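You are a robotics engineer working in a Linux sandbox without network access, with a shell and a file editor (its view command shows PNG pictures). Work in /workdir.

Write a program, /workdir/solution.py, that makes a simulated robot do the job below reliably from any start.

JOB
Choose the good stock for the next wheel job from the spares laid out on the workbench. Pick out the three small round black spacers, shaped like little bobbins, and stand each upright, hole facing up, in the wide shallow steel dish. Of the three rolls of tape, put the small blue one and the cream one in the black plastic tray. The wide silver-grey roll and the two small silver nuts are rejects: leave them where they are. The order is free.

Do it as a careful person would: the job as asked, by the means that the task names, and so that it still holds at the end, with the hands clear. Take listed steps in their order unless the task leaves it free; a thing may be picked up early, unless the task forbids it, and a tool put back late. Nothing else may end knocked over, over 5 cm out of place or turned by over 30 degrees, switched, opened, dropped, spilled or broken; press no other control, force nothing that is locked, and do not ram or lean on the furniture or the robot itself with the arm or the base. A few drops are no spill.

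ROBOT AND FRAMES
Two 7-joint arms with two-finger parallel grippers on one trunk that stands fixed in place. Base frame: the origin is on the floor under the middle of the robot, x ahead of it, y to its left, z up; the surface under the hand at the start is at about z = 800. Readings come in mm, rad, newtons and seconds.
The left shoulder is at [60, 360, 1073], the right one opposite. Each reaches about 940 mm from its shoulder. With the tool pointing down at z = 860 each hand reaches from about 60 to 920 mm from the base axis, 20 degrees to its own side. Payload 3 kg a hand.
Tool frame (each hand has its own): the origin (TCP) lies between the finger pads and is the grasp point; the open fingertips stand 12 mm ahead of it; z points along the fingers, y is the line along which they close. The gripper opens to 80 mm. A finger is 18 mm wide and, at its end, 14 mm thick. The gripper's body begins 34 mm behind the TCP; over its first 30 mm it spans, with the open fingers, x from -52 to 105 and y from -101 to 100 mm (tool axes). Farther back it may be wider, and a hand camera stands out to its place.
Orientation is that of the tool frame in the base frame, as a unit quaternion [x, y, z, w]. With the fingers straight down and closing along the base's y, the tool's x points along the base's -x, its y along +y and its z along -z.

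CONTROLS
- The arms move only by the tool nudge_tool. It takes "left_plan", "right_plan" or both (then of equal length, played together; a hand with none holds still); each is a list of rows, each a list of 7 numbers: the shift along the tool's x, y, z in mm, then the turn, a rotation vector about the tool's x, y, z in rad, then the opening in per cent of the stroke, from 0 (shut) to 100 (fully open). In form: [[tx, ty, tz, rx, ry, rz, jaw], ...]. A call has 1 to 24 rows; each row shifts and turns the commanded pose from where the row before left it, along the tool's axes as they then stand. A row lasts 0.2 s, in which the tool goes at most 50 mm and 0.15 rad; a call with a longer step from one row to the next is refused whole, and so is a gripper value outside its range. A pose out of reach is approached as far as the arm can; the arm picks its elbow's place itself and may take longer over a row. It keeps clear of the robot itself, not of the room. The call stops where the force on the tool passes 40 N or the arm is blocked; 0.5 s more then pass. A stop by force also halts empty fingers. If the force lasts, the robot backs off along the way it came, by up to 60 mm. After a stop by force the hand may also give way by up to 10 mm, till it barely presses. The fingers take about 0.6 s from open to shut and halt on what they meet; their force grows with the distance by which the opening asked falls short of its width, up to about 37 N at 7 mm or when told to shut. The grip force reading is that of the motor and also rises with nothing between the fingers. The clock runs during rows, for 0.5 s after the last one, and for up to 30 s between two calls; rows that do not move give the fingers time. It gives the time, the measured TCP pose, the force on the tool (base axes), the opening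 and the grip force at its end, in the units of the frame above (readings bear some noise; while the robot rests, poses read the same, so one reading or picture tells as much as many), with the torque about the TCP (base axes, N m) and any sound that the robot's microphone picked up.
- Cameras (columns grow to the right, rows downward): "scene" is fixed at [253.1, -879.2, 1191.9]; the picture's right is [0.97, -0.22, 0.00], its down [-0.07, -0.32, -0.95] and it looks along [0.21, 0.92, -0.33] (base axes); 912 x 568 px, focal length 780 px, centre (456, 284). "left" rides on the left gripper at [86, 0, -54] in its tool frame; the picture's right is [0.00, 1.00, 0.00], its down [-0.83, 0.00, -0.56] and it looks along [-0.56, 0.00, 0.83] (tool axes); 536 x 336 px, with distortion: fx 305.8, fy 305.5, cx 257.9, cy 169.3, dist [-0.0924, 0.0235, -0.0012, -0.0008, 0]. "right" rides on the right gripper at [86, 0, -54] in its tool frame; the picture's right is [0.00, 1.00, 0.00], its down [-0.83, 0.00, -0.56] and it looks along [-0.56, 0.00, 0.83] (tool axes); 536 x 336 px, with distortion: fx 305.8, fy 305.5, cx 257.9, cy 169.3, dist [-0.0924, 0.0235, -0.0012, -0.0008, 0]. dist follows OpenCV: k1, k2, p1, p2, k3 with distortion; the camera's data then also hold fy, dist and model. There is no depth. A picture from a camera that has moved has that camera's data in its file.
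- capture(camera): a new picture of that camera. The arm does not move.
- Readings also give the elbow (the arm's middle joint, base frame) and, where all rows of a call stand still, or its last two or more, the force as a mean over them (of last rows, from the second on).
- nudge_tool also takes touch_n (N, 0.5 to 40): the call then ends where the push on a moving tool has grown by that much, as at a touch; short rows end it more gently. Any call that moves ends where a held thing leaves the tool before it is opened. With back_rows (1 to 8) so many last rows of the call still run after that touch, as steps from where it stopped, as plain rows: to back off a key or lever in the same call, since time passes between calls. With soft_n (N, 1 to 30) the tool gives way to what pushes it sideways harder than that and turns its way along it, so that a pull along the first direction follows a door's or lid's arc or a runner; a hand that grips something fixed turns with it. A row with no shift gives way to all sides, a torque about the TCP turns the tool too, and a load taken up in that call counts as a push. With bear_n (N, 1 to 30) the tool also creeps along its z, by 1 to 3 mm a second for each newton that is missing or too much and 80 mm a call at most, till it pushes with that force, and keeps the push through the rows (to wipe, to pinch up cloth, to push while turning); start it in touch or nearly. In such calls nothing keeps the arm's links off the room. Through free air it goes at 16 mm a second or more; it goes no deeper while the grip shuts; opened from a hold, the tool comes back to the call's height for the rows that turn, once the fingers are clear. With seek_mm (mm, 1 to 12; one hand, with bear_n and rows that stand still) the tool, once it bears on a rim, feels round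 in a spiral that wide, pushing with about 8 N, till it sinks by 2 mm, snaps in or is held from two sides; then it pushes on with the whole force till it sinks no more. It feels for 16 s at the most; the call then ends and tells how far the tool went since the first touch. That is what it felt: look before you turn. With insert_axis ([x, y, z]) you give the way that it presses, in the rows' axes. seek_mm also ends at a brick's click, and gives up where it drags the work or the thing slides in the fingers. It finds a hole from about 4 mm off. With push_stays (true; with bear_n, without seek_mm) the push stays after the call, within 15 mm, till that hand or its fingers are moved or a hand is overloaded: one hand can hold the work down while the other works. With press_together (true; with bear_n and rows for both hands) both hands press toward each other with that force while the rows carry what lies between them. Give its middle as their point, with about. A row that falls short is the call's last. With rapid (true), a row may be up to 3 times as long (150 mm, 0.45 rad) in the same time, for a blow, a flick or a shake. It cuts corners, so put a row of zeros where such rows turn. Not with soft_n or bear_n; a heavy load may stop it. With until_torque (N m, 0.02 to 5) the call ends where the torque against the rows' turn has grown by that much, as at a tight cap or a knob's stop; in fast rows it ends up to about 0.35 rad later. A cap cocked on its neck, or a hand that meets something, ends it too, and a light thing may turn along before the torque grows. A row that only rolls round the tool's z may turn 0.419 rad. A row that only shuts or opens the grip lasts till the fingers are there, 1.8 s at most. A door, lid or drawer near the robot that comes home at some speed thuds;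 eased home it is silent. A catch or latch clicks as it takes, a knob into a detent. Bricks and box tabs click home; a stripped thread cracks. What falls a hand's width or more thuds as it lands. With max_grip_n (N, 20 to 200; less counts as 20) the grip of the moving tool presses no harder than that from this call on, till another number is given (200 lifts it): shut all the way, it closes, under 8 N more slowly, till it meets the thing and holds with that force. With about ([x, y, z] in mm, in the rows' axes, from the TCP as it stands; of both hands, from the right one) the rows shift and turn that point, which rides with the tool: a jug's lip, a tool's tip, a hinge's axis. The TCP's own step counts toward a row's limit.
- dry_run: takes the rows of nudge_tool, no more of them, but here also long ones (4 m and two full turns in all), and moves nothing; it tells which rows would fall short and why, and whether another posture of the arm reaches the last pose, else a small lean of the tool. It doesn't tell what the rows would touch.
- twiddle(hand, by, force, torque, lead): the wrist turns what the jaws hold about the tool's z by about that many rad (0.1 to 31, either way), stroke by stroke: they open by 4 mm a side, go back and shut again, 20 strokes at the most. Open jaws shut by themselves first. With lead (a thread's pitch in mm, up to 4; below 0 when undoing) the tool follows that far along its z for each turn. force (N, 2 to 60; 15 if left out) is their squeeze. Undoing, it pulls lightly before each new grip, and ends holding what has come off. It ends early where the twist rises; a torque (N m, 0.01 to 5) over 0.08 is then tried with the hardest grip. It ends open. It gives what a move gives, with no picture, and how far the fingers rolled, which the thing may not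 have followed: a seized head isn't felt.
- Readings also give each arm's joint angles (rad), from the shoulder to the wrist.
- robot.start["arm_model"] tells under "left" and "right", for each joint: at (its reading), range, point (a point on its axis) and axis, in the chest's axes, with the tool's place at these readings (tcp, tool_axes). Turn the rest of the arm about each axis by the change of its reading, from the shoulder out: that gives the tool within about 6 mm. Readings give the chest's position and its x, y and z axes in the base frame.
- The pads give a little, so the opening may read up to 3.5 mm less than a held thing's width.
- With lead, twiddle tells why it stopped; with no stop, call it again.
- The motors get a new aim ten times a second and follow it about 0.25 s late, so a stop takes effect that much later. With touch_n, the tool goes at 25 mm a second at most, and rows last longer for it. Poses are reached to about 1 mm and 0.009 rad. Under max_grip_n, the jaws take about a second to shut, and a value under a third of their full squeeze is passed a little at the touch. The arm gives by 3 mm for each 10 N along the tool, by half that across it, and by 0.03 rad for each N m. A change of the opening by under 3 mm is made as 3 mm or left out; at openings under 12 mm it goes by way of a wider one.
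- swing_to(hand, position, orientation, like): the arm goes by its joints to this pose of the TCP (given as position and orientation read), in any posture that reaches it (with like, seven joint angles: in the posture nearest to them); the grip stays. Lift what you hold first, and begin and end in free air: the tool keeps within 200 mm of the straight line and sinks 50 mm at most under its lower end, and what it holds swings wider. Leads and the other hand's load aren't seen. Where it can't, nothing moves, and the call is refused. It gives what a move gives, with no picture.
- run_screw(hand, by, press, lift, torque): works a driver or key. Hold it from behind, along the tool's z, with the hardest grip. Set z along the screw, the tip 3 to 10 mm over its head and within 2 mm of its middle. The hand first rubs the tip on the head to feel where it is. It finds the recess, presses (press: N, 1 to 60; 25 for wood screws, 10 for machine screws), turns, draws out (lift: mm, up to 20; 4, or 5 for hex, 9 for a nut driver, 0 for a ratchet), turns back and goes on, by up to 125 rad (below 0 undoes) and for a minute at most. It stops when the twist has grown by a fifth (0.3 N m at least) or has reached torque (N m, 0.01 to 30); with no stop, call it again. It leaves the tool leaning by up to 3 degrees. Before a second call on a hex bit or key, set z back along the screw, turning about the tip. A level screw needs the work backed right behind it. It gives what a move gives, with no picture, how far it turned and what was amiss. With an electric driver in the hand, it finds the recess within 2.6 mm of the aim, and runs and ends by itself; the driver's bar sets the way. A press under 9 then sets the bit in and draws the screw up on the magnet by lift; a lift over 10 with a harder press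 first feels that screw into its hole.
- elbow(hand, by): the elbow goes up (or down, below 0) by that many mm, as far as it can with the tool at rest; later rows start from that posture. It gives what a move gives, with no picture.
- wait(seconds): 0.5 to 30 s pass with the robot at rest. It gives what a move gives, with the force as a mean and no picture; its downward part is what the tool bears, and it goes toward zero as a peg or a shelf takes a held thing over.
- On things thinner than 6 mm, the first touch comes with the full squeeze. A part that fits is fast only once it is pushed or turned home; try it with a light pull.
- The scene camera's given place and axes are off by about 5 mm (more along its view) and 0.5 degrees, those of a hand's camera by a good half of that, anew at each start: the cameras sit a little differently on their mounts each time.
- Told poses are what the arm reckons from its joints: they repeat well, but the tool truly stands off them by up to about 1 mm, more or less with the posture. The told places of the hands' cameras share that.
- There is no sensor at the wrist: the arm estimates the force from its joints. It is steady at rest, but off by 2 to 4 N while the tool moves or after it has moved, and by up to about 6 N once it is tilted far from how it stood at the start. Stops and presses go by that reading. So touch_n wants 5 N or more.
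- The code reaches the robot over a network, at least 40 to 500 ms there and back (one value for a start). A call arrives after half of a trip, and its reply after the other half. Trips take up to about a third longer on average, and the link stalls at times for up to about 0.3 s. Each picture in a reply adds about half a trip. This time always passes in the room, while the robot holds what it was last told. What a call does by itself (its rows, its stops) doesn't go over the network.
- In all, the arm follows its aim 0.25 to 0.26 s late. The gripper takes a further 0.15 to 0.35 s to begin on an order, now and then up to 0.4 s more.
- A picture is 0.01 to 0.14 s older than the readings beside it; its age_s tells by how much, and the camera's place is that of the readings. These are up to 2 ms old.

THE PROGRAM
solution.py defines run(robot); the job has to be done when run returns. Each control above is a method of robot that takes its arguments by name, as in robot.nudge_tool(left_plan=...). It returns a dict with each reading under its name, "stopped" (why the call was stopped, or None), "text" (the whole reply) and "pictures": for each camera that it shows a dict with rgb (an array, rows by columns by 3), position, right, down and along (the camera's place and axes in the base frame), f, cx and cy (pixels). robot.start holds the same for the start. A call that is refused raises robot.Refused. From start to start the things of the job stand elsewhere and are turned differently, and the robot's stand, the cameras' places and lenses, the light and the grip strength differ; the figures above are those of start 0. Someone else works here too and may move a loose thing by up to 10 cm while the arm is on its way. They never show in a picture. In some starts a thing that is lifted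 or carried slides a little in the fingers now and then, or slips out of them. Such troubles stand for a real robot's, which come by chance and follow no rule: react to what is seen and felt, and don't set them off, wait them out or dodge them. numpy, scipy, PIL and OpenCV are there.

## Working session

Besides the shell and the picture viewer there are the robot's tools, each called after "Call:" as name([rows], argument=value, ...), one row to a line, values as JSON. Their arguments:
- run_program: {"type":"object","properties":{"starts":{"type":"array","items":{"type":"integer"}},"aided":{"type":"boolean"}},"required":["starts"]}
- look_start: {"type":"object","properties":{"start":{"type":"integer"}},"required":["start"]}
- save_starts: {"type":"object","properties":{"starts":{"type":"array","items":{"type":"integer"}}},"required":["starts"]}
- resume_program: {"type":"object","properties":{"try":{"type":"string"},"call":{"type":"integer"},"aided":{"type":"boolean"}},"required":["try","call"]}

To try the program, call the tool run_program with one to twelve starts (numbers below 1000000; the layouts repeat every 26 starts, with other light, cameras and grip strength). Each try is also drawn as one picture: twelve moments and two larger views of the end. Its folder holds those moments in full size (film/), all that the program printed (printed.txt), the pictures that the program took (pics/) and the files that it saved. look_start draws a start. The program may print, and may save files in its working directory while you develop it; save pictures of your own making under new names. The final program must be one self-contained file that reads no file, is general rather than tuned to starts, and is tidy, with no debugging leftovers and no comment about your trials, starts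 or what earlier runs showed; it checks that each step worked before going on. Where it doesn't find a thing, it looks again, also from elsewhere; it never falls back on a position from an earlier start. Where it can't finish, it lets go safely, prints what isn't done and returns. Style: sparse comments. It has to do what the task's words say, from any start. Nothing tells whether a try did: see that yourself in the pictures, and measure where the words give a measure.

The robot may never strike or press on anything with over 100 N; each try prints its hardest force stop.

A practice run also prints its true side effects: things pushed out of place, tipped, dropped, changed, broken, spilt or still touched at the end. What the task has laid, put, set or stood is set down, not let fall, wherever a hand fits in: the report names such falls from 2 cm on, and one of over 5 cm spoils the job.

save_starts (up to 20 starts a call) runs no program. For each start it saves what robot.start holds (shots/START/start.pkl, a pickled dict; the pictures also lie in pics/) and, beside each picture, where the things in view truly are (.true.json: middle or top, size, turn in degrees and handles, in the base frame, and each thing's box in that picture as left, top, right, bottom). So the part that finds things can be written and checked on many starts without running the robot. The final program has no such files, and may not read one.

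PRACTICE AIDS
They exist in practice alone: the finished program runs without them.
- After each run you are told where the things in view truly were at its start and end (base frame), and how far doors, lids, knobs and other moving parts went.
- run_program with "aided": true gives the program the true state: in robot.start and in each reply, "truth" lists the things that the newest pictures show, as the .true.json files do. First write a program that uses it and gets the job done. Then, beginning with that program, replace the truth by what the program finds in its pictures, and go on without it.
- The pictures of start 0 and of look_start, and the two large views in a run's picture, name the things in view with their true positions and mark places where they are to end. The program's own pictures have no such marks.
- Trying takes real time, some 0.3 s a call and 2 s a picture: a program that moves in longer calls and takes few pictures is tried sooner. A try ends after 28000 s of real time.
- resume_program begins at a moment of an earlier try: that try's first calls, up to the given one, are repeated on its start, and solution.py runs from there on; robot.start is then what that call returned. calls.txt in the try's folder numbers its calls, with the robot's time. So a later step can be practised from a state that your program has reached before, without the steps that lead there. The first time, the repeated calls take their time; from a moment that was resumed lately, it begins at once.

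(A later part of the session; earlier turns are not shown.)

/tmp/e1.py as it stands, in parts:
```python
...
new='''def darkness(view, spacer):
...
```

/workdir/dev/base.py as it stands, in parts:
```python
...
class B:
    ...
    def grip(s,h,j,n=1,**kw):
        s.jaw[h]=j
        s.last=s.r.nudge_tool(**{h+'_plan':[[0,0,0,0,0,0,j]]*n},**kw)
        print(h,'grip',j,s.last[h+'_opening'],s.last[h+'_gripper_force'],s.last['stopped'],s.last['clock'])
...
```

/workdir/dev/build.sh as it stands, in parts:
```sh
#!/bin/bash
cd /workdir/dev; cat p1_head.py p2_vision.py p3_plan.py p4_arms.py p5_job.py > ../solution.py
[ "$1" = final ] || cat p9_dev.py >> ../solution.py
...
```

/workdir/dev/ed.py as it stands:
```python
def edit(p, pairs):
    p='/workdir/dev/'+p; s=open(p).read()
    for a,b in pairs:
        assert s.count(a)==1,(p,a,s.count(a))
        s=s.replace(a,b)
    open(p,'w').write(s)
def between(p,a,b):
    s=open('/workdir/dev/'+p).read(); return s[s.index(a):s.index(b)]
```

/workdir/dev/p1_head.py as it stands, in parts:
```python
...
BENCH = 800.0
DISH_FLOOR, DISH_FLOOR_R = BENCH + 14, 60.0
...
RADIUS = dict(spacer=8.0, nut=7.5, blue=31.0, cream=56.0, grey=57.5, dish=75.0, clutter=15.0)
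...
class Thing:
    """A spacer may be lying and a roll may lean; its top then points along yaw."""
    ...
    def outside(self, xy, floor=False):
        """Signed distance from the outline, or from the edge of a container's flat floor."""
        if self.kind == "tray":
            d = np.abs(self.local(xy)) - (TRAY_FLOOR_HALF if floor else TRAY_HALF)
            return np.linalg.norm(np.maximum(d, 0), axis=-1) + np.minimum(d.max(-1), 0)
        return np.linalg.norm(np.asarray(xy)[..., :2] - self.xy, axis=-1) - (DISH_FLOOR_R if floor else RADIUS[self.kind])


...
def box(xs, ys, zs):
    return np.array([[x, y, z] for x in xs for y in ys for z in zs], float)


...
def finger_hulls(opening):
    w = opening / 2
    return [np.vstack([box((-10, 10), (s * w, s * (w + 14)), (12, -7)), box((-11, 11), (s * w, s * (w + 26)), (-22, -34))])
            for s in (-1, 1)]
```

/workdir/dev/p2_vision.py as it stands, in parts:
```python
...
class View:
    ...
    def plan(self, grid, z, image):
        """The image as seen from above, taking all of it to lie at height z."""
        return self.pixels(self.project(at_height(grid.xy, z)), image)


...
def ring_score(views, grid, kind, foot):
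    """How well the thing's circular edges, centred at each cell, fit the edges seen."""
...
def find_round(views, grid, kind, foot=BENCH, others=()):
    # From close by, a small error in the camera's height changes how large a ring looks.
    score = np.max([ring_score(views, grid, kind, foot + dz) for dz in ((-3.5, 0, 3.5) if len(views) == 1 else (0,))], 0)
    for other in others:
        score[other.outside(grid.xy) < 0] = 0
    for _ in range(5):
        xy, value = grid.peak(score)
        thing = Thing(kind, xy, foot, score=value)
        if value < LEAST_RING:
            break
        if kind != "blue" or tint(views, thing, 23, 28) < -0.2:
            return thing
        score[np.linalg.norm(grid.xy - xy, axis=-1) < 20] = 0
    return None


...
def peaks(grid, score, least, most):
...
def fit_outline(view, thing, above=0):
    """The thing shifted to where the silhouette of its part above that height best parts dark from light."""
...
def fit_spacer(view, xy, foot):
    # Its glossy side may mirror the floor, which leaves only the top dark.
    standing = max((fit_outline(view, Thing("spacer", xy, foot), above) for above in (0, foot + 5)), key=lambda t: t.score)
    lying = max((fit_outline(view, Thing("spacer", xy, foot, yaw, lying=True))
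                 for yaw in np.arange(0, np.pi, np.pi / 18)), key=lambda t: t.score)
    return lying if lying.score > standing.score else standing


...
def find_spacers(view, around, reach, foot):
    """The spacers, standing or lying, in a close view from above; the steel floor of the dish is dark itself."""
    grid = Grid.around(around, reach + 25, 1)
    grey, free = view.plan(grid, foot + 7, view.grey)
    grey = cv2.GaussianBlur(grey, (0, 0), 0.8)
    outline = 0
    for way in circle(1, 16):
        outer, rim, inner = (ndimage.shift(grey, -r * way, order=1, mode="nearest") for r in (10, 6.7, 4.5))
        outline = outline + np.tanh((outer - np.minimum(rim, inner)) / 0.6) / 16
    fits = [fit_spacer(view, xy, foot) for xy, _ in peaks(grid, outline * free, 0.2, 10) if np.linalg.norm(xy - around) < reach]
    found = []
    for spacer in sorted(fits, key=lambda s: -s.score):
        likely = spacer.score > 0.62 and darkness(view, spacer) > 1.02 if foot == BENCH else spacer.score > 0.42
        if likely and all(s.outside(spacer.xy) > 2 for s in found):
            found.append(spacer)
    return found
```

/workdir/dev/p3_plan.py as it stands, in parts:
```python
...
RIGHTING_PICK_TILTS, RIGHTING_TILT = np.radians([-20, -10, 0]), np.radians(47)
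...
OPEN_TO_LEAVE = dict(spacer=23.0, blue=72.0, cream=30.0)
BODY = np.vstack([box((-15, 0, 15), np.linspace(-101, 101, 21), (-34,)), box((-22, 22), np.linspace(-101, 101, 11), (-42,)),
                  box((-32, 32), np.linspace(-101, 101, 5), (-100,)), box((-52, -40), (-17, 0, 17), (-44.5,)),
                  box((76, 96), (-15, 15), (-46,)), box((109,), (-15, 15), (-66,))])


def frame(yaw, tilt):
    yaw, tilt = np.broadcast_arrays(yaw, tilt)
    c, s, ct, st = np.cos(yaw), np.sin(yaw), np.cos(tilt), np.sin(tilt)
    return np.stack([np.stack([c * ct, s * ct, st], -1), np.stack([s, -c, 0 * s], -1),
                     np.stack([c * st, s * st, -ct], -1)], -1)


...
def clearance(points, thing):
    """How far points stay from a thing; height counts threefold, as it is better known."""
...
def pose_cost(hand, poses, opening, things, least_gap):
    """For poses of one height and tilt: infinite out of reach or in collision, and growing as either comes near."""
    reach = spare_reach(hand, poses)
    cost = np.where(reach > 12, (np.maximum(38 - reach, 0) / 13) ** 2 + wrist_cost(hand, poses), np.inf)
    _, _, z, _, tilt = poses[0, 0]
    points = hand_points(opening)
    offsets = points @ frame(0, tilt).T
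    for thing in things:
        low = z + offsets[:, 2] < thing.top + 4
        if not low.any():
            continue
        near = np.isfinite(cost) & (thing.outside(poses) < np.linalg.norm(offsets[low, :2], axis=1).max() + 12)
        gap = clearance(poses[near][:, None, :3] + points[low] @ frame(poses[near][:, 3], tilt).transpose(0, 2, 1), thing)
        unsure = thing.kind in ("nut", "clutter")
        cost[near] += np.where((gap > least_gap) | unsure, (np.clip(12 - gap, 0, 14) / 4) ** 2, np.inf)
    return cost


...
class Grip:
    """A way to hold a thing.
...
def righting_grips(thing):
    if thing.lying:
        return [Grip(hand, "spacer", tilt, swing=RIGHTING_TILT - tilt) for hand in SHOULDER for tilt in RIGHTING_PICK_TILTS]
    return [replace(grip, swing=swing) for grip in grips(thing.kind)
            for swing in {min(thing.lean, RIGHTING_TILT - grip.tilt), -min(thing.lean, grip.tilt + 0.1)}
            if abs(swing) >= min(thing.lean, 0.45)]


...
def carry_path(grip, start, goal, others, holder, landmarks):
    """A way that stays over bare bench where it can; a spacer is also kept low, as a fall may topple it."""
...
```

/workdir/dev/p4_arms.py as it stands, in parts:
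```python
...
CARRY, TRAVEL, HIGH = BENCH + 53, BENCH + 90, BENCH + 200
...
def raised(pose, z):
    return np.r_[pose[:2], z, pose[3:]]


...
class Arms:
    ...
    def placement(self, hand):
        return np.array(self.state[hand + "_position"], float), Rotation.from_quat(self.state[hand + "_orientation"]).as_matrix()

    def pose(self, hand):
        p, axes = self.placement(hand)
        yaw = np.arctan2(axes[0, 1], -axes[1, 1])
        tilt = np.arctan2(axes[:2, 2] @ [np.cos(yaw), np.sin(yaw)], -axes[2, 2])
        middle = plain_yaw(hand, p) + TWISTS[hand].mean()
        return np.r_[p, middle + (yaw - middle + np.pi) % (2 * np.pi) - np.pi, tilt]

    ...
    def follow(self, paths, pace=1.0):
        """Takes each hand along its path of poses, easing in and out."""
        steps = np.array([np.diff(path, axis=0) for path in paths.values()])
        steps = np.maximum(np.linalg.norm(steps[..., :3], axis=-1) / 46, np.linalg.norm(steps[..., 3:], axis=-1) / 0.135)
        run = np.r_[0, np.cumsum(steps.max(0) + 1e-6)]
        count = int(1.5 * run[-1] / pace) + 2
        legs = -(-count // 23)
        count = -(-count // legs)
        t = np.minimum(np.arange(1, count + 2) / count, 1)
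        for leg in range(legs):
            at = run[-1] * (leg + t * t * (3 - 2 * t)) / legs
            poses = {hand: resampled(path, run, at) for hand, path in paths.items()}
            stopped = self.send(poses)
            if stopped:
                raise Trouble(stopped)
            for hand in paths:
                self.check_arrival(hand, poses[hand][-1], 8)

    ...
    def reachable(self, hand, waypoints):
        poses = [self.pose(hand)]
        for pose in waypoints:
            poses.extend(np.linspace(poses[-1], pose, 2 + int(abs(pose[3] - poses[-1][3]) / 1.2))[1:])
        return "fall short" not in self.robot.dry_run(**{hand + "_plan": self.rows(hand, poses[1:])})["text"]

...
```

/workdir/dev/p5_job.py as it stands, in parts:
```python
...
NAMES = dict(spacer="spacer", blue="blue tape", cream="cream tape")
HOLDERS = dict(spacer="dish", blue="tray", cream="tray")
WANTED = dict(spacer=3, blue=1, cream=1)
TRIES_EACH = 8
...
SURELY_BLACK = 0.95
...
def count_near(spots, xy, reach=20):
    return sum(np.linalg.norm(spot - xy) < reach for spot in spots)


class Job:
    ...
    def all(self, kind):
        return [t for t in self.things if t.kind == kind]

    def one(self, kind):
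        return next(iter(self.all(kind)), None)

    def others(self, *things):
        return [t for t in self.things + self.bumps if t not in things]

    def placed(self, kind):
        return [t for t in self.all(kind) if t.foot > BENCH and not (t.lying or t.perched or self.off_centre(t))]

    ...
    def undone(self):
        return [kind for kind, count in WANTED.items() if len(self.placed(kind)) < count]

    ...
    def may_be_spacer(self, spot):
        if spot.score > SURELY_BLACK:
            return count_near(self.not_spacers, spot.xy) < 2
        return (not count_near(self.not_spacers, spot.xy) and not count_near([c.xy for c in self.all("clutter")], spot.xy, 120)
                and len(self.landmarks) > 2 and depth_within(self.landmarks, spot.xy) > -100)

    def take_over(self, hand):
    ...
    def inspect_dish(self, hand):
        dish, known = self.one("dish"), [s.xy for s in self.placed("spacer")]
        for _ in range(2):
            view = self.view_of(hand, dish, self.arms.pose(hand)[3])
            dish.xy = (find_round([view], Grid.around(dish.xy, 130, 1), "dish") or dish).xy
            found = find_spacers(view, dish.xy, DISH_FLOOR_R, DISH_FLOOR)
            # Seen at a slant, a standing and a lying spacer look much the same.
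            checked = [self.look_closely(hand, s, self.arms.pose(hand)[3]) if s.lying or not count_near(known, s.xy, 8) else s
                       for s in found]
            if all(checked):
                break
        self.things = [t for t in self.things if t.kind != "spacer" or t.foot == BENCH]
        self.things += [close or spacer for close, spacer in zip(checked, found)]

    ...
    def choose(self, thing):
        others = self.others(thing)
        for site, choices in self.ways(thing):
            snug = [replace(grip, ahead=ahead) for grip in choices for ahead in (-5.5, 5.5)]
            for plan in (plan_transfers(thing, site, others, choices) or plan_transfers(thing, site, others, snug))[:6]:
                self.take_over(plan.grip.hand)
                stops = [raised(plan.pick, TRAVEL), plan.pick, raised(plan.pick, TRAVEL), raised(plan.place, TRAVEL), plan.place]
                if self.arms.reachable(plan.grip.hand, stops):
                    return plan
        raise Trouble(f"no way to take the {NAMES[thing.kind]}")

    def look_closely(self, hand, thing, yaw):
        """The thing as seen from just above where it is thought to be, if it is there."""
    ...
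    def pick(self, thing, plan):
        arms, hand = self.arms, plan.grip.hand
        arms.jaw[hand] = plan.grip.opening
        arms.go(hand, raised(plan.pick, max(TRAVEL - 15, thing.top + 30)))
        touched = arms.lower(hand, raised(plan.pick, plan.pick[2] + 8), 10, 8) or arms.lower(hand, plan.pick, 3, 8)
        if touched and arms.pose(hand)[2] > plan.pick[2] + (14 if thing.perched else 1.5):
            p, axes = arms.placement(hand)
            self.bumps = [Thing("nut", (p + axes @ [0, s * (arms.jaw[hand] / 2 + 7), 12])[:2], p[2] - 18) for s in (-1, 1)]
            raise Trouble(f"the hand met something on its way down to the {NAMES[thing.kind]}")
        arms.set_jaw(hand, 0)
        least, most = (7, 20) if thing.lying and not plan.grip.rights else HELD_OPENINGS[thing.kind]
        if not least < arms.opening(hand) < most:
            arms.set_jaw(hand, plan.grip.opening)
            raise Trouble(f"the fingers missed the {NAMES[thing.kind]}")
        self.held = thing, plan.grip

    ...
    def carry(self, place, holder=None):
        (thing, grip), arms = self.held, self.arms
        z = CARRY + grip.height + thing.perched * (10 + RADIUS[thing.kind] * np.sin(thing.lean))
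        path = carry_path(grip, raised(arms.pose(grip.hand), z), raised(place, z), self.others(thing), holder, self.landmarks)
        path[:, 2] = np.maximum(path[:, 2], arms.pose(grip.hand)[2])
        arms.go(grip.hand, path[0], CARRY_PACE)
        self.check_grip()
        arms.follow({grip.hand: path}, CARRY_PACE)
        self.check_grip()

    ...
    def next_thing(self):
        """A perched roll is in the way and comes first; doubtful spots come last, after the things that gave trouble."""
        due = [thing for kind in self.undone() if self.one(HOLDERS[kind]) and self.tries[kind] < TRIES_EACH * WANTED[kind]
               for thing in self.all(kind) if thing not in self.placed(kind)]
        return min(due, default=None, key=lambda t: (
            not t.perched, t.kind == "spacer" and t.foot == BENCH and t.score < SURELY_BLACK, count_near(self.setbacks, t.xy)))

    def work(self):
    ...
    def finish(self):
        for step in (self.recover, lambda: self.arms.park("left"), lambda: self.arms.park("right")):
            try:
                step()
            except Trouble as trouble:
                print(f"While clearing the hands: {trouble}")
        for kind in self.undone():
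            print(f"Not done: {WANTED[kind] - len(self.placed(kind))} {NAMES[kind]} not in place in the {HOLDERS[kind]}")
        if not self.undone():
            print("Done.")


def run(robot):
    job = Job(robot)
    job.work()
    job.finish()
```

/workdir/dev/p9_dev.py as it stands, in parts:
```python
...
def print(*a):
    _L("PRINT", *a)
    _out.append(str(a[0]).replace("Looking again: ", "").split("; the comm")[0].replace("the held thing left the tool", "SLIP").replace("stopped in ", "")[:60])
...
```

```bash
cd /workdir && cp solution.py /tmp/before_wrap.py && python3 - <<'E'
exec(open('dev/ed.py').read())
edit('p1_head.py',[
("""        return np.linalg.norm(np.asarray(xy)[..., :2] - self.xy, axis=-1) - (DISH_FLOOR_R if floor else RADIUS[self.kind])
""","""        radius = DISH_FLOOR_R if floor else RADIUS[self.kind]
        return np.linalg.norm(np.asarray(xy)[..., :2] - self.xy, axis=-1) - radius
"""),
("""    return [np.vstack([box((-10, 10), (s * w, s * (w + 14)), (12, -7)), box((-11, 11), (s * w, s * (w + 26)), (-22, -34))])
            for s in (-1, 1)]
""","""    return [np.vstack([box((-10, 10), (s * w, s * (w + 14)), (12, -7)),
                       box((-11, 11), (s * w, s * (w + 26)), (-22, -34))]) for s in (-1, 1)]
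"""),
])
edit('p2_vision.py',[
("""    score = np.max([ring_score(views, grid, kind, foot + dz) for dz in ((-3.5, 0, 3.5) if len(views) == 1 else (0,))], 0)
""","""    errors = (-3.5, 0, 3.5) if len(views) == 1 else (0,)
    score = np.max([ring_score(views, grid, kind, foot + dz) for dz in errors], 0)
"""),
("""    standing = max((fit_outline(view, Thing("spacer", xy, foot), above) for above in (0, foot + 5)), key=lambda t: t.score)
""","""    standing = max((fit_outline(view, Thing("spacer", xy, foot), above) for above in (0, foot + 5)),
                   key=lambda t: t.score)
"""),
("""    fits = [fit_spacer(view, xy, foot) for xy, _ in peaks(grid, outline * free, 0.2, 10) if np.linalg.norm(xy - around) < reach]
""","""    fits = [fit_spacer(view, xy, foot) for xy, _ in peaks(grid, outline * free, 0.2, 10)
            if np.linalg.norm(xy - around) < reach]
"""),
])
edit('p3_plan.py',[
("""BODY = np.vstack([box((-15, 0, 15), np.linspace(-101, 101, 21), (-34,)), box((-22, 22), np.linspace(-101, 101, 11), (-42,)),
                  box((-32, 32), np.linspace(-101, 101, 5), (-100,)), box((-52, -40), (-17, 0, 17), (-44.5,)),
                  box((76, 96), (-15, 15), (-46,)), box((109,), (-15, 15), (-66,))])
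""","""BODY = np.vstack([box((-15, 0, 15), np.linspace(-101, 101, 21), (-34,)),
                  box((-22, 22), np.linspace(-101, 101, 11), (-42,)),
                  box((-32, 32), np.linspace(-101, 101, 5), (-100,)),
                  box((-52, -40), (-17, 0, 17), (-44.5,)),
                  box((76, 96), (-15, 15), (-46,)),
                  box((109,), (-15, 15), (-66,))])
"""),
("""        gap = clearance(poses[near][:, None, :3] + points[low] @ frame(poses[near][:, 3], tilt).transpose(0, 2, 1), thing)
""","""        turned = points[low] @ frame(poses[near][:, 3], tilt).transpose(0, 2, 1)
        gap = clearance(poses[near][:, None, :3] + turned, thing)
"""),
("""        return [Grip(hand, "spacer", tilt, swing=RIGHTING_TILT - tilt) for hand in SHOULDER for tilt in RIGHTING_PICK_TILTS]
""","""        return [Grip(hand, "spacer", tilt, swing=RIGHTING_TILT - tilt)
                for hand in SHOULDER for tilt in RIGHTING_PICK_TILTS]
"""),
])
edit('p4_arms.py',[
("""        return np.array(self.state[hand + "_position"], float), Rotation.from_quat(self.state[hand + "_orientation"]).as_matrix()
""","""        axes = Rotation.from_quat(self.state[hand + "_orientation"]).as_matrix()
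        return np.array(self.state[hand + "_position"], float), axes
"""),
("""        steps = np.maximum(np.linalg.norm(steps[..., :3], axis=-1) / 46, np.linalg.norm(steps[..., 3:], axis=-1) / 0.135)
""","""        steps = np.maximum(np.linalg.norm(steps[..., :3], axis=-1) / 46,
                           np.linalg.norm(steps[..., 3:], axis=-1) / 0.135)
"""),
])
edit('p5_job.py',[
("""        return (not count_near(self.not_spacers, spot.xy) and not count_near([c.xy for c in self.all("clutter")], spot.xy, 120)
""","""        return (not count_near(self.not_spacers, spot.xy)
                and not count_near([c.xy for c in self.all("clutter")], spot.xy, 120)
"""),
("""            checked = [self.look_closely(hand, s, self.arms.pose(hand)[3]) if s.lying or not count_near(known, s.xy, 8) else s
                       for s in found]
""","""            checked = [self.look_closely(hand, s, self.arms.pose(hand)[3])
                       if s.lying or not count_near(known, s.xy, 8) else s for s in found]
"""),
("""                stops = [raised(plan.pick, TRAVEL), plan.pick, raised(plan.pick, TRAVEL), raised(plan.place, TRAVEL), plan.place]
                if self.arms.reachable(plan.grip.hand, stops):
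""","""                over_pick, over_place = raised(plan.pick, TRAVEL), raised(plan.place, TRAVEL)
                if self.arms.reachable(plan.grip.hand, [over_pick, plan.pick, over_pick, over_place, plan.place]):
"""),
("""            self.bumps = [Thing("nut", (p + axes @ [0, s * (arms.jaw[hand] / 2 + 7), 12])[:2], p[2] - 18) for s in (-1, 1)]
""","""            tips = [p + axes @ [0, s * (arms.jaw[hand] / 2 + 7), 12] for s in (-1, 1)]
            self.bumps = [Thing("nut", tip[:2], p[2] - 18) for tip in tips]
"""),
("""        path = carry_path(grip, raised(arms.pose(grip.hand), z), raised(place, z), self.others(thing), holder, self.landmarks)
        path[:, 2] = np.maximum(path[:, 2], arms.pose(grip.hand)[2])
""","""        start = arms.pose(grip.hand)
        path = carry_path(grip, raised(start, z), raised(place, z), self.others(thing), holder, self.landmarks)
        path[:, 2] = np.maximum(path[:, 2], start[2])
"""),
('''        """A perched roll is in the way and comes first; doubtful spots come last, after the things that gave trouble."""
        due = [thing for kind in self.undone() if self.one(HOLDERS[kind]) and self.tries[kind] < TRIES_EACH * WANTED[kind]
               for thing in self.all(kind) if thing not in self.placed(kind)]
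        return min(due, default=None, key=lambda t: (
            not t.perched, t.kind == "spacer" and t.foot == BENCH and t.score < SURELY_BLACK, count_near(self.setbacks, t.xy)))
''','''        kinds = [k for k in self.undone() if self.one(HOLDERS[k]) and self.tries[k] < TRIES_EACH * WANTED[k]]
        due = [thing for kind in kinds for thing in self.all(kind) if thing not in self.placed(kind)]
        return min(due, default=None, key=self.turn_of)

    def turn_of(self, thing):
        """A perched roll is in the way and comes first; doubtful spots come last, after what gave trouble."""
        doubtful = thing.kind == "spacer" and thing.foot == BENCH and thing.score < SURELY_BLACK
        return not thing.perched, doubtful, count_near(self.setbacks, thing.xy)
'''),
("""            print(f"Not done: {WANTED[kind] - len(self.placed(kind))} {NAMES[kind]} not in place in the {HOLDERS[kind]}")
""","""            missing = WANTED[kind] - len(self.placed(kind))
            print(f"Not done: {missing} {NAMES[kind]} not in place in the {HOLDERS[kind]}")
"""),
("""    job.work()
    job.finish()
""","""    try:
        job.work()
    except Exception as error:
        print(f"Cannot go on: {error!r}")
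    job.finish()
"""),
])
E
bash dev/build.sh final; awk 'length>120{print NR": "$0}' solution.py; grep -n "#" solution.py; grep -n "open(\|truth\|pickle" solution.py; python3 -c "import sys; sys.path.insert(0,'/workdir'); import solution; print('ok')"
```

```text
1207 solution.py
16:# The circular edges by which each round thing is known: (height over its foot, radius).
95:# ---------------------------------------------------------------- seeing
205:    # From close by, a small error in the camera's height changes how large a ring looks.
315:        # The top of the grey roll would pass for a raised cream one.
400:    # Its glossy side may mirror the floor, which leaves only the top dark.
433:# ---------------------------------------------------------------- planning
434:# A pose is (x, y, z, yaw, tilt): the tool's x heads along yaw, the fingers close along a level line,
435:# and a positive tilt swings them toward the camera's side.
441:# A lying spacer is taken leaning back and set down leaning forward, with the wrist out to the side where it stays high.
626:        # A swing forward brings up the end on the camera's side, and that should be the thing's top.
733:# ---------------------------------------------------------------- moving
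887:# ---------------------------------------------------------------- the job
895:# Survey stations: x, tilt in degrees, y of the left hand, y of the right hand.
979:            # Seen at a slant, a standing and a lying spacer look much the same.
992:            # A toppled thing's top points away from where it came down.
ok
```

Call:
run_program(starts=[13,14,15,16,17,18,19,20,21,22,23,24], aided=false)

```text
start 13: the program ran to its end; ended at 255 s after 131 calls; force stops 0; side effects: none; picture: runs/019_start13/film.png
truly, at the start (base frame, mm): hub spacer middle [599.0, 178.0, 805.0], turned -61.0 degrees; dish top [723.0, -33.0, 814.0], turned 140.0 degrees; hub spacer middle [608.0, 235.0, 805.0], turned 51.0 degrees; hub spacer middle [840.0, 165.0, 805.0], turned 131.0 degrees; insulating tape middle [583.0, -100.0, 809.0], turned 66.0 degrees; tray top [688.0, 469.0, 804.0], turned -54.0 degrees; masking tape middle [316.0, 171.0, 812.0], turned 158.0 degrees; duct tape middle [480.0, 48.0, 824.0], turned 3.0 degrees; spare eight mm nut middle [380.0, 91.0, 803.0], turned -150.0 degrees; spare eight mm nut middle [674.0, 95.0, 803.0], turned 43.0 degrees; parts tray middle [688.0, 469.0, 820.0], turned -54.0 degrees; parts dish middle [723.0, -33.0, 821.0], turned 140.0 degrees
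truly, at the end (base frame, mm): hub spacer middle [744.0, -47.0, 819.0], turned -82.0 degrees; dish top [723.0, -33.0, 814.0], turned 140.0 degrees; hub spacer middle [723.0, -8.0, 819.0], turned 33.0 degrees; hub spacer middle [698.0, -49.0, 819.0], turned 117.0 degrees; insulating tape middle [778.0, 485.0, 813.0], turned 116.0 degrees; tray top [688.0, 469.0, 804.0], turned -54.0 degrees; masking tape middle [680.0, 443.0, 816.0], turned -157.0 degrees; duct tape middle [480.0, 48.0, 824.0], turned 3.0 degrees; spare eight mm nut middle [674.0, 95.0, 803.0], turned 43.0 degrees
Done.

start 14: the program ran to its end; ended at 257 s after 131 calls; force stops 0; side effects: none; picture: runs/019_start14/film.png
truly, at the start (base frame, mm): hub spacer middle [224.0, 228.0, 805.0], turned 10.0 degrees; hub spacer middle [536.0, 165.0, 805.0], turned 16.0 degrees; hub spacer middle [637.0, -153.0, 805.0], turned -144.0 degrees; insulating tape middle [278.0, -139.0, 809.0], turned -100.0 degrees; tray top [831.0, 28.0, 804.0], turned -167.0 degrees; masking tape middle [430.0, 263.0, 812.0], turned 145.0 degrees; duct tape middle [344.0, 27.0, 824.0], turned 132.0 degrees; spare eight mm nut middle [469.0, 55.0, 803.0], turned -56.0 degrees; spare eight mm nut middle [563.0, -199.0, 803.0], turned 14.0 degrees; parts dish middle [494.0, -388.0, 821.0], turned -72.0 degrees; wooden chock middle [653.0, -513.0, 838.0], turned -93.0 degrees; parts tray middle [831.0, 28.0, 820.0], turned -167.0 degrees
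truly, at the end (base frame, mm): hub spacer middle [506.0, -412.0, 819.0], turned -71.0 degrees; dish top [494.0, -388.0, 814.0], turned -72.0 degrees; hub spacer middle [471.0, -388.0, 819.0], turned -34.0 degrees; hub spacer middle [506.0, -365.0, 819.0], turned -163.0 degrees; insulating tape middle [771.0, 74.0, 813.0], turned -56.0 degrees; tray top [831.0, 28.0, 804.0], turned -167.0 degrees; masking tape middle [822.0, -37.0, 816.0], turned 107.0 degrees; duct tape middle [344.0, 27.0, 824.0], turned 132.0 degrees; spare eight mm nut middle [469.0, 55.0, 803.0], turned -56.0 degrees; spare eight mm nut middle [563.0, -199.0, 803.0], turned 14.0 degrees; parts dish middle [494.0, -388.0, 821.0], turned -72.0 degrees
truly, parts that move: freehub body turns from 0 (shut) to 360 (open) degrees: 0 at the start, 0 to 0 on the way, 0 at the end; axle turns from 0 (shut) to 360 (open) degrees: 0 at the start, 0 to 0 on the way, 0 at the end; pump key slides from 0 (shut) to 2 (open) mm: -0 at the start, -0 to -0 on the way, -0 at the end
Done.

start 15: the program ran to its end; ended at 269 s after 130 calls; force stops 0; side effects: none; picture: runs/019_start15/film.png
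truly, at the start (base frame, mm): hub spacer middle [624.0, 6.0, 805.0], turned -115.0 degrees; dish top [852.0, -304.0, 814.0], turned 36.0 degrees; hub spacer middle [442.0, 198.0, 805.0], turned 118.0 degrees; hub spacer middle [830.0, -37.0, 805.0], turned -104.0 degrees; insulating tape middle [650.0, -282.0, 809.0], turned 177.0 degrees; tray top [702.0, 262.0, 804.0], turned 32.0 degrees; masking tape middle [382.0, 31.0, 812.0], turned -67.0 degrees; duct tape middle [513.0, -95.0, 824.0], turned -99.0 degrees; spare eight mm nut middle [630.0, -65.0, 803.0], turned -68.0 degrees; spare eight mm nut middle [495.0, 78.0, 803.0], turned -99.0 degrees; parts tray middle [702.0, 262.0, 820.0], turned 32.0 degrees; parts dish middle [852.0, -304.0, 821.0], turned 36.0 degrees
truly, at the end (base frame, mm): hub spacer middle [827.0, -303.0, 819.0], turned -153.0 degrees; dish top [852.0, -304.0, 814.0], turned 36.0 degrees; hub spacer middle [869.0, -320.0, 819.0], turned 77.0 degrees; hub spacer middle [865.0, -277.0, 819.0], turned -126.0 degrees; insulating tape middle [695.0, 168.0, 813.0], turned -89.0 degrees; tray top [702.0, 262.0, 804.0], turned 32.0 degrees; masking tape middle [658.0, 286.0, 816.0], turned -22.0 degrees; duct tape middle [513.0, -95.0, 824.0], turned -99.0 degrees; spare eight mm nut middle [630.0, -65.0, 803.0], turned -68.0 degrees; spare eight mm nut middle [495.0, 78.0, 803.0], turned -99.0 degrees
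Done.

start 16: the program ran to its end; ended at 262 s after 142 calls; force stops 0; side effects: none; picture: runs/019_start16/film.png
truly, at the start (base frame, mm): hub spacer middle [679.0, -36.0, 805.0], turned -31.0 degrees; dish top [883.0, -375.0, 814.0], turned -30.0 degrees; hub spacer middle [795.0, -167.0, 805.0], turned -61.0 degrees; hub spacer middle [693.0, -105.0, 805.0], turned 33.0 degrees; insulating tape middle [748.0, -306.0, 809.0], turned -139.0 degrees; tray top [810.0, 254.0, 804.0], turned 45.0 degrees; masking tape middle [360.0, 19.0, 812.0], turned -174.0 degrees; duct tape middle [544.0, -178.0, 824.0], turned 12.0 degrees; spare eight mm nut middle [621.0, -103.0, 803.0], turned 30.0 degrees; spare eight mm nut middle [753.0, -62.0, 803.0], turned -99.0 degrees; parts tray middle [810.0, 254.0, 820.0], turned 45.0 degrees; parts dish middle [883.0, -375.0, 821.0], turned -30.0 degrees
truly, at the end (base frame, mm): hub spacer middle [884.0, -393.0, 819.0], turned 64.0 degrees; dish top [883.0, -375.0, 814.0], turned -30.0 degrees; hub spacer middle [852.0, -374.0, 819.0], turned -66.0 degrees; hub spacer middle [884.0, -350.0, 819.0], turned 52.0 degrees; insulating tape middle [721.0, 288.0, 813.0], turned -84.0 degrees; tray top [810.0, 254.0, 804.0], turned 45.0 degrees; masking tape middle [813.0, 227.0, 816.0], turned -132.0 degrees; duct tape middle [544.0, -178.0, 824.0], turned 12.0 degrees; spare eight mm nut middle [621.0, -103.0, 803.0], turned 30.0 degrees; spare eight mm nut middle [753.0, -62.0, 803.0], turned -99.0 degrees
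Done.

start 17: the program ran to its end; ended at 536 s after 238 calls; force stops 0; side effects: none; picture: runs/019_start17/film.png
truly, at the start (base frame, mm): hub spacer middle [644.0, 32.0, 805.0], turned -177.0 degrees; dish top [401.0, -333.0, 814.0], turned -14.0 degrees; hub spacer middle [455.0, 13.0, 805.0], turned 120.0 degrees; hub spacer middle [639.0, -280.0, 805.0], turned -96.0 degrees; insulating tape middle [564.0, -162.0, 809.0], turned 153.0 degrees; tray top [847.0, 73.0, 804.0], turned 1.0 degrees; masking tape middle [601.0, 357.0, 812.0], turned 102.0 degrees; duct tape middle [459.0, 119.0, 824.0], turned 79.0 degrees; spare eight mm nut middle [479.0, -45.0, 803.0], turned 150.0 degrees; spare eight mm nut middle [629.0, -229.0, 803.0], turned 168.0 degrees; parts dish middle [401.0, -333.0, 821.0], turned -14.0 degrees; wooden chock middle [710.0, -467.0, 838.0], turned -102.0 degrees; parts tray middle [847.0, 73.0, 820.0], turned 1.0 degrees
truly, at the end (base frame, mm): hub spacer middle [413.0, -353.0, 819.0], turned 148.0 degrees; dish top [401.0, -333.0, 814.0], turned -14.0 degrees; hub spacer middle [417.0, -307.0, 819.0], turned 101.0 degrees; hub spacer middle [377.0, -335.0, 819.0], turned -109.0 degrees; insulating tape middle [797.0, 8.0, 813.0], turned 160.0 degrees; tray top [847.0, 73.0, 804.0], turned 1.0 degrees; masking tape middle [825.0, 130.0, 816.0], turned 85.0 degrees; duct tape middle [459.0, 119.0, 824.0], turned 79.0 degrees; spare eight mm nut middle [479.0, -45.0, 803.0], turned 150.0 degrees; spare eight mm nut middle [629.0, -229.0, 803.0], turned 168.0 degrees; parts dish middle [401.0, -333.0, 821.0], turned -14.0 degrees
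Looking again: stopped in row 5 (left hand): the held thing left the tool; the commanded pose is now the measured one
Looking again: stopped in row 5 (left hand): the held thing left the tool; the commanded pose is now the measured one
Looking again: the hand met something on its way down to the blue tape
Done.

start 18: the program ran to its end; ended at 329 s after 163 calls; force stops 0; side effects: none; picture: runs/019_start18/film.png
truly, at the start (base frame, mm): hub spacer middle [711.0, -52.0, 805.0], turned -77.0 degrees; dish top [881.0, -393.0, 814.0], turned -62.0 degrees; hub spacer middle [625.0, 84.0, 805.0], turned 152.0 degrees; hub spacer middle [883.0, -69.0, 805.0], turned 107.0 degrees; insulating tape middle [679.0, -221.0, 809.0], turned -56.0 degrees; tray top [820.0, 357.0, 804.0], turned -51.0 degrees; masking tape middle [375.0, -2.0, 812.0], turned -101.0 degrees; duct tape middle [575.0, -123.0, 824.0], turned -123.0 degrees; spare eight mm nut middle [753.0, 86.0, 803.0], turned -102.0 degrees; spare eight mm nut middle [851.0, -24.0, 803.0], turned -71.0 degrees; parts tray middle [820.0, 357.0, 820.0], turned -51.0 degrees; parts dish middle [881.0, -393.0, 821.0], turned -62.0 degrees
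truly, at the end (base frame, mm): hub spacer middle [885.0, -375.0, 819.0], turned 9.0 degrees; dish top [881.0, -393.0, 814.0], turned -62.0 degrees; hub spacer middle [849.0, -393.0, 819.0], turned -121.0 degrees; hub spacer middle [876.0, -415.0, 819.0], turned 61.0 degrees; insulating tape middle [902.0, 372.0, 813.0], turned -13.0 degrees; tray top [820.0, 357.0, 804.0], turned -51.0 degrees; masking tape middle [809.0, 318.0, 816.0], turned -56.0 degrees; duct tape middle [575.0, -123.0, 824.0], turned -123.0 degrees; spare eight mm nut middle [753.0, 86.0, 803.0], turned -102.0 degrees; spare eight mm nut middle [851.0, -24.0, 803.0], turned -71.0 degrees
truly, parts that move: degreaser spray trigger turns from 0 (shut) to 20 (open) degrees: -0 at the start, -0 to -0 on the way, -0 at the end
Looking again: the fingers missed the spacer
Done.

start 19: the program ran to its end; ended at 511 s after 222 calls; force stops 0; side effects: none; picture: runs/019_start19/film.png
truly, at the start (base frame, mm): hub spacer middle [602.0, 383.0, 805.0], turned 101.0 degrees; dish top [821.0, -357.0, 814.0], turned -41.0 degrees; hub spacer middle [645.0, 16.0, 805.0], turned -107.0 degrees; hub spacer middle [599.0, -265.0, 805.0], turned -53.0 degrees; insulating tape middle [698.0, -118.0, 809.0], turned 86.0 degrees; tray top [881.0, 215.0, 804.0], turned 137.0 degrees; masking tape middle [340.0, 148.0, 812.0], turned -68.0 degrees; duct tape middle [426.0, -71.0, 824.0], turned -101.0 degrees; spare eight mm nut middle [635.0, 50.0, 803.0], turned 88.0 degrees; spare eight mm nut middle [571.0, 163.0, 803.0], turned -71.0 degrees; parts tray middle [881.0, 215.0, 820.0], turned 137.0 degrees
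truly, at the end (base frame, mm): hub spacer middle [839.0, -382.0, 819.0], turned 64.0 degrees; dish top [821.0, -357.0, 814.0], turned -41.0 degrees; hub spacer middle [837.0, -333.0, 819.0], turned 143.0 degrees; hub spacer middle [799.0, -354.0, 819.0], turned -69.0 degrees; insulating tape middle [872.0, 277.0, 813.0], turned 121.0 degrees; tray top [881.0, 215.0, 804.0], turned 137.0 degrees; masking tape middle [823.0, 186.0, 816.0], turned -47.0 degrees; duct tape middle [426.0, -71.0, 824.0], turned -101.0 degrees; spare eight mm nut middle [635.0, 50.0, 803.0], turned 88.0 degrees; spare eight mm nut middle [571.0, 163.0, 803.0], turned -71.0 degrees
truly, parts that move: degreaser spray trigger turns from 0 (shut) to 20 (open) degrees: -0 at the start, -0 to -0 on the way, -0 at the end
Looking again: stopped in row 9 (left hand): the held thing left the tool; the commanded pose is now the measured one
Looking again: the fingers missed the spacer
Looking again: stopped in row 11 (right hand): the held thing left the tool; the commanded pose is now the measured one
Done.

start 20: the program ran to its end; ended at 373 s after 200 calls; force stops 0; side effects: none; picture: runs/019_start20/film.png
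truly, at the start (base frame, mm): hub spacer middle [442.0, 301.0, 805.0], turned 138.0 degrees; dish top [843.0, -189.0, 814.0], turned -171.0 degrees; hub spacer middle [659.0, 30.0, 805.0], turned -159.0 degrees; hub spacer middle [861.0, -22.0, 805.0], turned -95.0 degrees; insulating tape middle [770.0, 88.0, 809.0], turned -177.0 degrees; tray top [681.0, 401.0, 804.0], turned 120.0 degrees; masking tape middle [321.0, 114.0, 812.0], turned -37.0 degrees; duct tape middle [519.0, 24.0, 824.0], turned 118.0 degrees; spare eight mm nut middle [553.0, 198.0, 803.0], turned 96.0 degrees; spare eight mm nut middle [895.0, 65.0, 803.0], turned 89.0 degrees; parts tray middle [681.0, 401.0, 820.0], turned 120.0 degrees; parts dish middle [843.0, -189.0, 821.0], turned -171.0 degrees
truly, at the end (base frame, mm): hub spacer middle [848.0, -163.0, 819.0], turned -151.0 degrees; dish top [843.0, -189.0, 814.0], turned -171.0 degrees; hub spacer middle [816.0, -195.0, 819.0], turned 178.0 degrees; hub spacer middle [855.0, -207.0, 819.0], turned -115.0 degrees; insulating tape middle [671.0, 348.0, 813.0], turned 141.0 degrees; tray top [681.0, 401.0, 804.0], turned 120.0 degrees; masking tape middle [747.0, 420.0, 816.0], turned 18.0 degrees; duct tape middle [519.0, 24.0, 824.0], turned 118.0 degrees; spare eight mm nut middle [553.0, 198.0, 803.0], turned 96.0 degrees; spare eight mm nut middle [895.0, 65.0, 803.0], turned 89.0 degrees
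Looking again: stopped in row 10 (right hand): the held thing left the tool; the commanded pose is now the measured one
Looking again: stopped in row 5 (left hand): the held thing left the tool; the commanded pose is now the measured one
Done.

start 21: the program ran to its end; ended at 243 s after 131 calls; force stops 0; side effects: none; picture: runs/019_start21/film.png
truly, at the start (base frame, mm): hub spacer middle [574.0, 250.0, 805.0], turned 48.0 degrees; dish top [845.0, -227.0, 814.0], turned -147.0 degrees; hub spacer middle [608.0, 236.0, 805.0], turned 151.0 degrees; hub spacer middle [749.0, -7.0, 805.0], turned 116.0 degrees; insulating tape middle [727.0, -110.0, 809.0], turned 20.0 degrees; tray top [830.0, 399.0, 804.0], turned -2.0 degrees; masking tape middle [480.0, 139.0, 812.0], turned 171.0 degrees; duct tape middle [718.0, 107.0, 824.0], turned 149.0 degrees; spare eight mm nut middle [661.0, 226.0, 803.0], turned 169.0 degrees; spare eight mm nut middle [579.0, 56.0, 803.0], turned 43.0 degrees; parts dish middle [845.0, -227.0, 821.0], turned -147.0 degrees
truly, at the end (base frame, mm): hub spacer middle [856.0, -247.0, 819.0], turned 16.0 degrees; dish top [845.0, -227.0, 814.0], turned -147.0 degrees; hub spacer middle [849.0, -202.0, 819.0], turned 125.0 degrees; hub spacer middle [816.0, -230.0, 819.0], turned 69.0 degrees; insulating tape middle [781.0, 330.0, 813.0], turned 52.0 degrees; tray top [830.0, 399.0, 804.0], turned -2.0 degrees; masking tape middle [809.0, 447.0, 816.0], turned -158.0 degrees; duct tape middle [718.0, 107.0, 824.0], turned 149.0 degrees; spare eight mm nut middle [661.0, 226.0, 803.0], turned 169.0 degrees; spare eight mm nut middle [579.0, 56.0, 803.0], turned 43.0 degrees
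truly, parts that move: degreaser spray trigger turns from 0 (shut) to 20 (open) degrees: -0 at the start, -0 to -0 on the way, -0 at the end
Done.

start 22: the program ran to its end; ended at 398 s after 216 calls; force stops 0; side effects: none; picture: runs/019_start22/film.png
truly, at the start (base frame, mm): hub spacer middle [590.0, 91.0, 805.0], turned -82.0 degrees; dish top [748.0, -282.0, 814.0], turned 123.0 degrees; hub spacer middle [524.0, -129.0, 805.0], turned -15.0 degrees; hub spacer middle [856.0, -126.0, 805.0], turned -40.0 degrees; insulating tape middle [573.0, -196.0, 809.0], turned -118.0 degrees; tray top [932.0, 391.0, 804.0], turned -149.0 degrees; masking tape middle [457.0, 248.0, 812.0], turned 138.0 degrees; duct tape middle [386.0, 0.0, 824.0], turned 156.0 degrees; spare eight mm nut middle [645.0, -50.0, 803.0], turned -140.0 degrees; spare eight mm nut middle [566.0, 197.0, 803.0], turned -83.0 degrees; parts dish middle [748.0, -282.0, 821.0], turned 123.0 degrees
truly, at the end (base frame, mm): hub spacer middle [717.0, -282.0, 819.0], turned -103.0 degrees; dish top [748.0, -282.0, 814.0], turned 123.0 degrees; hub spacer middle [755.0, -263.0, 819.0], turned -33.0 degrees; hub spacer middle [771.0, -300.0, 819.0], turned -82.0 degrees; insulating tape middle [908.0, 335.0, 813.0], turned -106.0 degrees; tray top [932.0, 391.0, 804.0], turned -149.0 degrees; masking tape middle [872.0, 444.0, 816.0], turned 158.0 degrees; duct tape middle [386.0, 0.0, 824.0], turned 156.0 degrees; spare eight mm nut middle [645.0, -50.0, 803.0], turned -140.0 degrees; spare eight mm nut middle [566.0, 197.0, 803.0], turned -83.0 degrees
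Looking again: stopped in row 5 (left hand): the held thing left the tool; the commanded pose is now the measured one
Looking again: stopped in row 8 (left hand): the held thing left the tool; the commanded pose is now the measured one
Done.

start 23: the program ran to its end; ended at 319 s after 136 calls; force stops 0; side effects: none; picture: runs/019_start23/film.png
truly, at the start (base frame, mm): hub spacer middle [579.0, 343.0, 805.0], turned 121.0 degrees; dish top [492.0, -356.0, 814.0], turned 176.0 degrees; hub spacer middle [364.0, 17.0, 805.0], turned -21.0 degrees; hub spacer middle [629.0, 157.0, 805.0], turned -163.0 degrees; insulating tape middle [417.0, -171.0, 809.0], turned 140.0 degrees; tray top [922.0, 44.0, 804.0], turned -157.0 degrees; masking tape middle [465.0, 248.0, 812.0], turned 170.0 degrees; duct tape middle [526.0, 17.0, 824.0], turned -2.0 degrees; spare eight mm nut middle [528.0, 360.0, 803.0], turned -178.0 degrees; spare eight mm nut middle [624.0, -81.0, 803.0], turned 34.0 degrees; parts dish middle [492.0, -356.0, 821.0], turned 176.0 degrees
truly, at the end (base frame, mm): hub spacer middle [462.0, -356.0, 819.0], turned 1.0 degrees; dish top [492.0, -356.0, 814.0], turned 176.0 degrees; hub spacer middle [506.0, -382.0, 819.0], turned -69.0 degrees; hub spacer middle [501.0, -330.0, 819.0], turned 157.0 degrees; insulating tape middle [835.0, 118.0, 813.0], turned 117.0 degrees; tray top [922.0, 48.0, 804.0], turned -158.0 degrees; masking tape middle [895.0, 35.0, 816.0], turned 106.0 degrees; duct tape middle [526.0, 17.0, 824.0], turned -2.0 degrees; spare eight mm nut middle [528.0, 360.0, 803.0], turned -178.0 degrees; spare eight mm nut middle [624.0, -81.0, 803.0], turned 34.0 degrees; parts dish middle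 [492.0, -356.0, 821.0], turned 176.0 degrees
truly, parts that move: freehub body turns from 0 (shut) to 360 (open) degrees: 0 at the start, 0 to 0 on the way, 0 at the end
Done.

start 24: the program ran to its end; ended at 339 s after 162 calls; force stops 0; side effects: none; picture: runs/019_start24/film.png
truly, at the start (base frame, mm): hub spacer middle [692.0, -85.0, 805.0], turned 58.0 degrees; dish top [959.0, -437.0, 814.0], turned -84.0 degrees; hub spacer middle [656.0, -43.0, 805.0], turned 125.0 degrees; hub spacer middle [564.0, -237.0, 805.0], turned 9.0 degrees; insulating tape middle [624.0, -135.0, 809.0], turned 114.0 degrees; tray top [881.0, 299.0, 804.0], turned 1.0 degrees; masking tape middle [490.0, -10.0, 812.0], turned 119.0 degrees; duct tape middle [762.0, -163.0, 824.0], turned 136.0 degrees; spare eight mm nut middle [455.0, 97.0, 803.0], turned 117.0 degrees; spare eight mm nut middle [817.0, -7.0, 803.0], turned 19.0 degrees; parts tray middle [881.0, 299.0, 820.0], turned 1.0 degrees
truly, at the end (base frame, mm): hub spacer middle [944.0, -412.0, 819.0], turned 155.0 degrees; dish top [959.0, -437.0, 814.0], turned -84.0 degrees; hub spacer middle [940.0, -457.0, 819.0], turned -129.0 degrees; hub spacer middle [924.0, -433.0, 819.0], turned 81.0 degrees; insulating tape middle [827.0, 370.0, 813.0], turned 161.0 degrees; tray top [881.0, 299.0, 804.0], turned 1.0 degrees; masking tape middle [857.0, 260.0, 816.0], turned 150.0 degrees; duct tape middle [762.0, -163.0, 824.0], turned 136.0 degrees; spare eight mm nut middle [455.0, 97.0, 803.0], turned 117.0 degrees; spare eight mm nut middle [817.0, -7.0, 803.0], turned 19.0 degrees
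truly, parts that move: degreaser spray trigger turns from 0 (shut) to 20 (open) degrees: -0 at the start, -0 to -0 on the way, -0 at the end
Looking again: the fingers missed the spacer
Done.
```

```bash
cd /workdir && ls runs/019_start23 runs/019_start23/film; python3 - <<'E'
import numpy as np
D={13:((723,-33,140),[(744,-47),(723,-8),(698,-49)],(688,469,-54),(778,485),(680,443)),
14:((494,-388,-72),[(506,-412),(471,-388),(506,-365)],(831,28,-167),(771,74),(822,-37)),
15:((852,-304,36),[(827,-303),(869,-320),(865,-277)],(702,262,32),(695,168),(658,286)),
16:((883,-375,-30),[(884,-393),(852,-374),(884,-350)],(810,254,45),(721,288),(813,227)),
17:((401,-333,-14),[(413,-353),(417,-307),(377,-335)],(847,73,1),(797,8),(825,130)),
18:((881,-393,-62),[(885,-375),(849,-393),(876,-415)],(820,357,-51),(902,372),(809,318)),
19:((821,-357,-41),[(839,-382),(837,-333),(799,-354)],(881,215,137),(872,277),(823,186)),
20:((843,-189,-171),[(848,-163),(816,-195),(855,-207)],(681,401,120),(671,348),(747,420)),
21:((845,-227,-147),[(856,-247),(849,-202),(816,-230)],(830,399,-2),(781,330),(809,447)),
22:((748,-282,123),[(717,-282),(755,-263),(771,-300)],(932,391,-149),(908,335),(872,444)),
23:((492,-356,176),[(462,-356),(506,-382),(501,-330)],(922,48,-158),(835,118),(895,35)),
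24:((959,-437,-84),[(944,-412),(940,-457),(924,-433)],(881,299,1),(827,370),(857,260))}
def loc(h,p):
    a=np.radians(h[2]);d=np.array(p)-h[:2];return np.abs([d[0]*np.cos(a)+d[1]*np.sin(a),-d[0]*np.sin(a)+d[1]*np.cos(a)])
for s,(d,sp,t,b,c) in D.items():
    print(s,'spacer r',[round(float(np.hypot(*loc(d,p)))) for p in sp],'| room to tray floor edge: blue',round((np.array([102,142])-loc(t,b)-31).min()),'cream',round((np.array([102,142])-loc(t,c)-56).min()),'| gap',round(np.hypot(*(np.array(b)-c))-87))
E
python3 - <<'E'
from PIL import Image, ImageDraw
W=Image.new('RGB',(640*3,400*4))
for i,s in enumerate(range(13,25)):
    im=Image.open(f'/workdir/runs/019_start{s}/film.png').convert('RGB').crop((0,600,640,1000))
    ImageDraw.Draw(im).text((5,5),str(s),fill=(255,0,0))
    W.paste(im,(640*(i%3),400*(i//3)))
W.save('/tmp/ends.png')
E
cut -c1-200 runs/019_start23/calls.txt | sed -n 78,125p
```

```text
runs/019_start23:
calls.txt
film
film.png
pics
printed.txt
solution.py

runs/019_start23/film:
00_0s.png
01_25s.png
02_47s.png
03_65s.png
04_82s.png
05_106s.png
06_136s.png
07_162s.png
08_197s.png
09_233s.png
10_279s.png
11_319s.png
13 spacer r [25, 25, 30] | room to tray floor edge: blue 29 cream 30 | gap 20
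14 spacer r [27, 23, 26] | room to tray floor edge: blue 23 cream 23 | gap 35
15 spacer r [25, 23, 30] | room to tray floor edge: blue 15 cream 21 | gap 37
16 spacer r [18, 31, 25] | room to tray floor edge: blue 24 cream 29 | gap 23
17 spacer r [23, 31, 24] | room to tray floor edge: blue 20 cream 25 | gap 38
18 spacer r [18, 32, 23] | room to tray floor edge: blue 31 cream 23 | gap 21
19 spacer r [31, 29, 22] | room to tray floor edge: blue 22 cream 23 | gap 16
20 spacer r [26, 28, 22] | room to tray floor edge: blue 30 cream 19 | gap 18
21 spacer r [23, 25, 29] | room to tray floor edge: blue 24 cream 23 | gap 33
22 spacer r [31, 20, 29] | room to tray floor edge: blue 22 cream 10 | gap 28
23 spacer r [30, 30, 28] | room to tray floor edge: blue 14 cream 16 | gap 15
24 spacer r [29, 28, 35] | room to tray floor edge: blue 18 cream 21 | gap 27
78 191.6 s nudge_tool
79 192.0 s capture
80 194.2 s nudge_tool
81 197.0 s nudge_tool
82 198.5 s nudge_tool
83 200.6 s nudge_tool
84 202.5 s nudge_tool
85 206.3 s nudge_tool
86 210.0 s nudge_tool
87 212.7 s nudge_tool
88 215.8 s nudge_tool
89 217.7 s nudge_tool
90 219.2 s nudge_tool
91 221.1 s nudge_tool
92 222.8 s nudge_tool
93 223.2 s capture
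94 225.4 s dry_run
95 230.3 s nudge_tool
96 230.9 s capture
97 233.3 s nudge_tool
98 235.9 s nudge_tool
99 237.4 s nudge_tool
100 238.9 s nudge_tool
101 240.8 s nudge_tool
102 244.6 s nudge_tool
103 248.3 s nudge_tool
104 250.9 s nudge_tool
105 254.0 s nudge_tool
106 256.0 s nudge_tool
107 257.5 s nudge_tool
108 259.5 s nudge_tool
109 261.4 s nudge_tool
110 261.8 s capture
111 264.0 s nudge_tool
112 269.3 s nudge_tool
113 274.6 s nudge_tool
114 278.8 s nudge_tool
115 279.2 s capture
116 279.8 s capture
117 283.3 s nudge_tool
118 283.8 s capture
119 284.4 s capture
120 287.3 s nudge_tool
121 287.7 s capture
122 288.3 s capture
123 291.8 s nudge_tool
124 292.2 s capture
125 292.8 s capture
```

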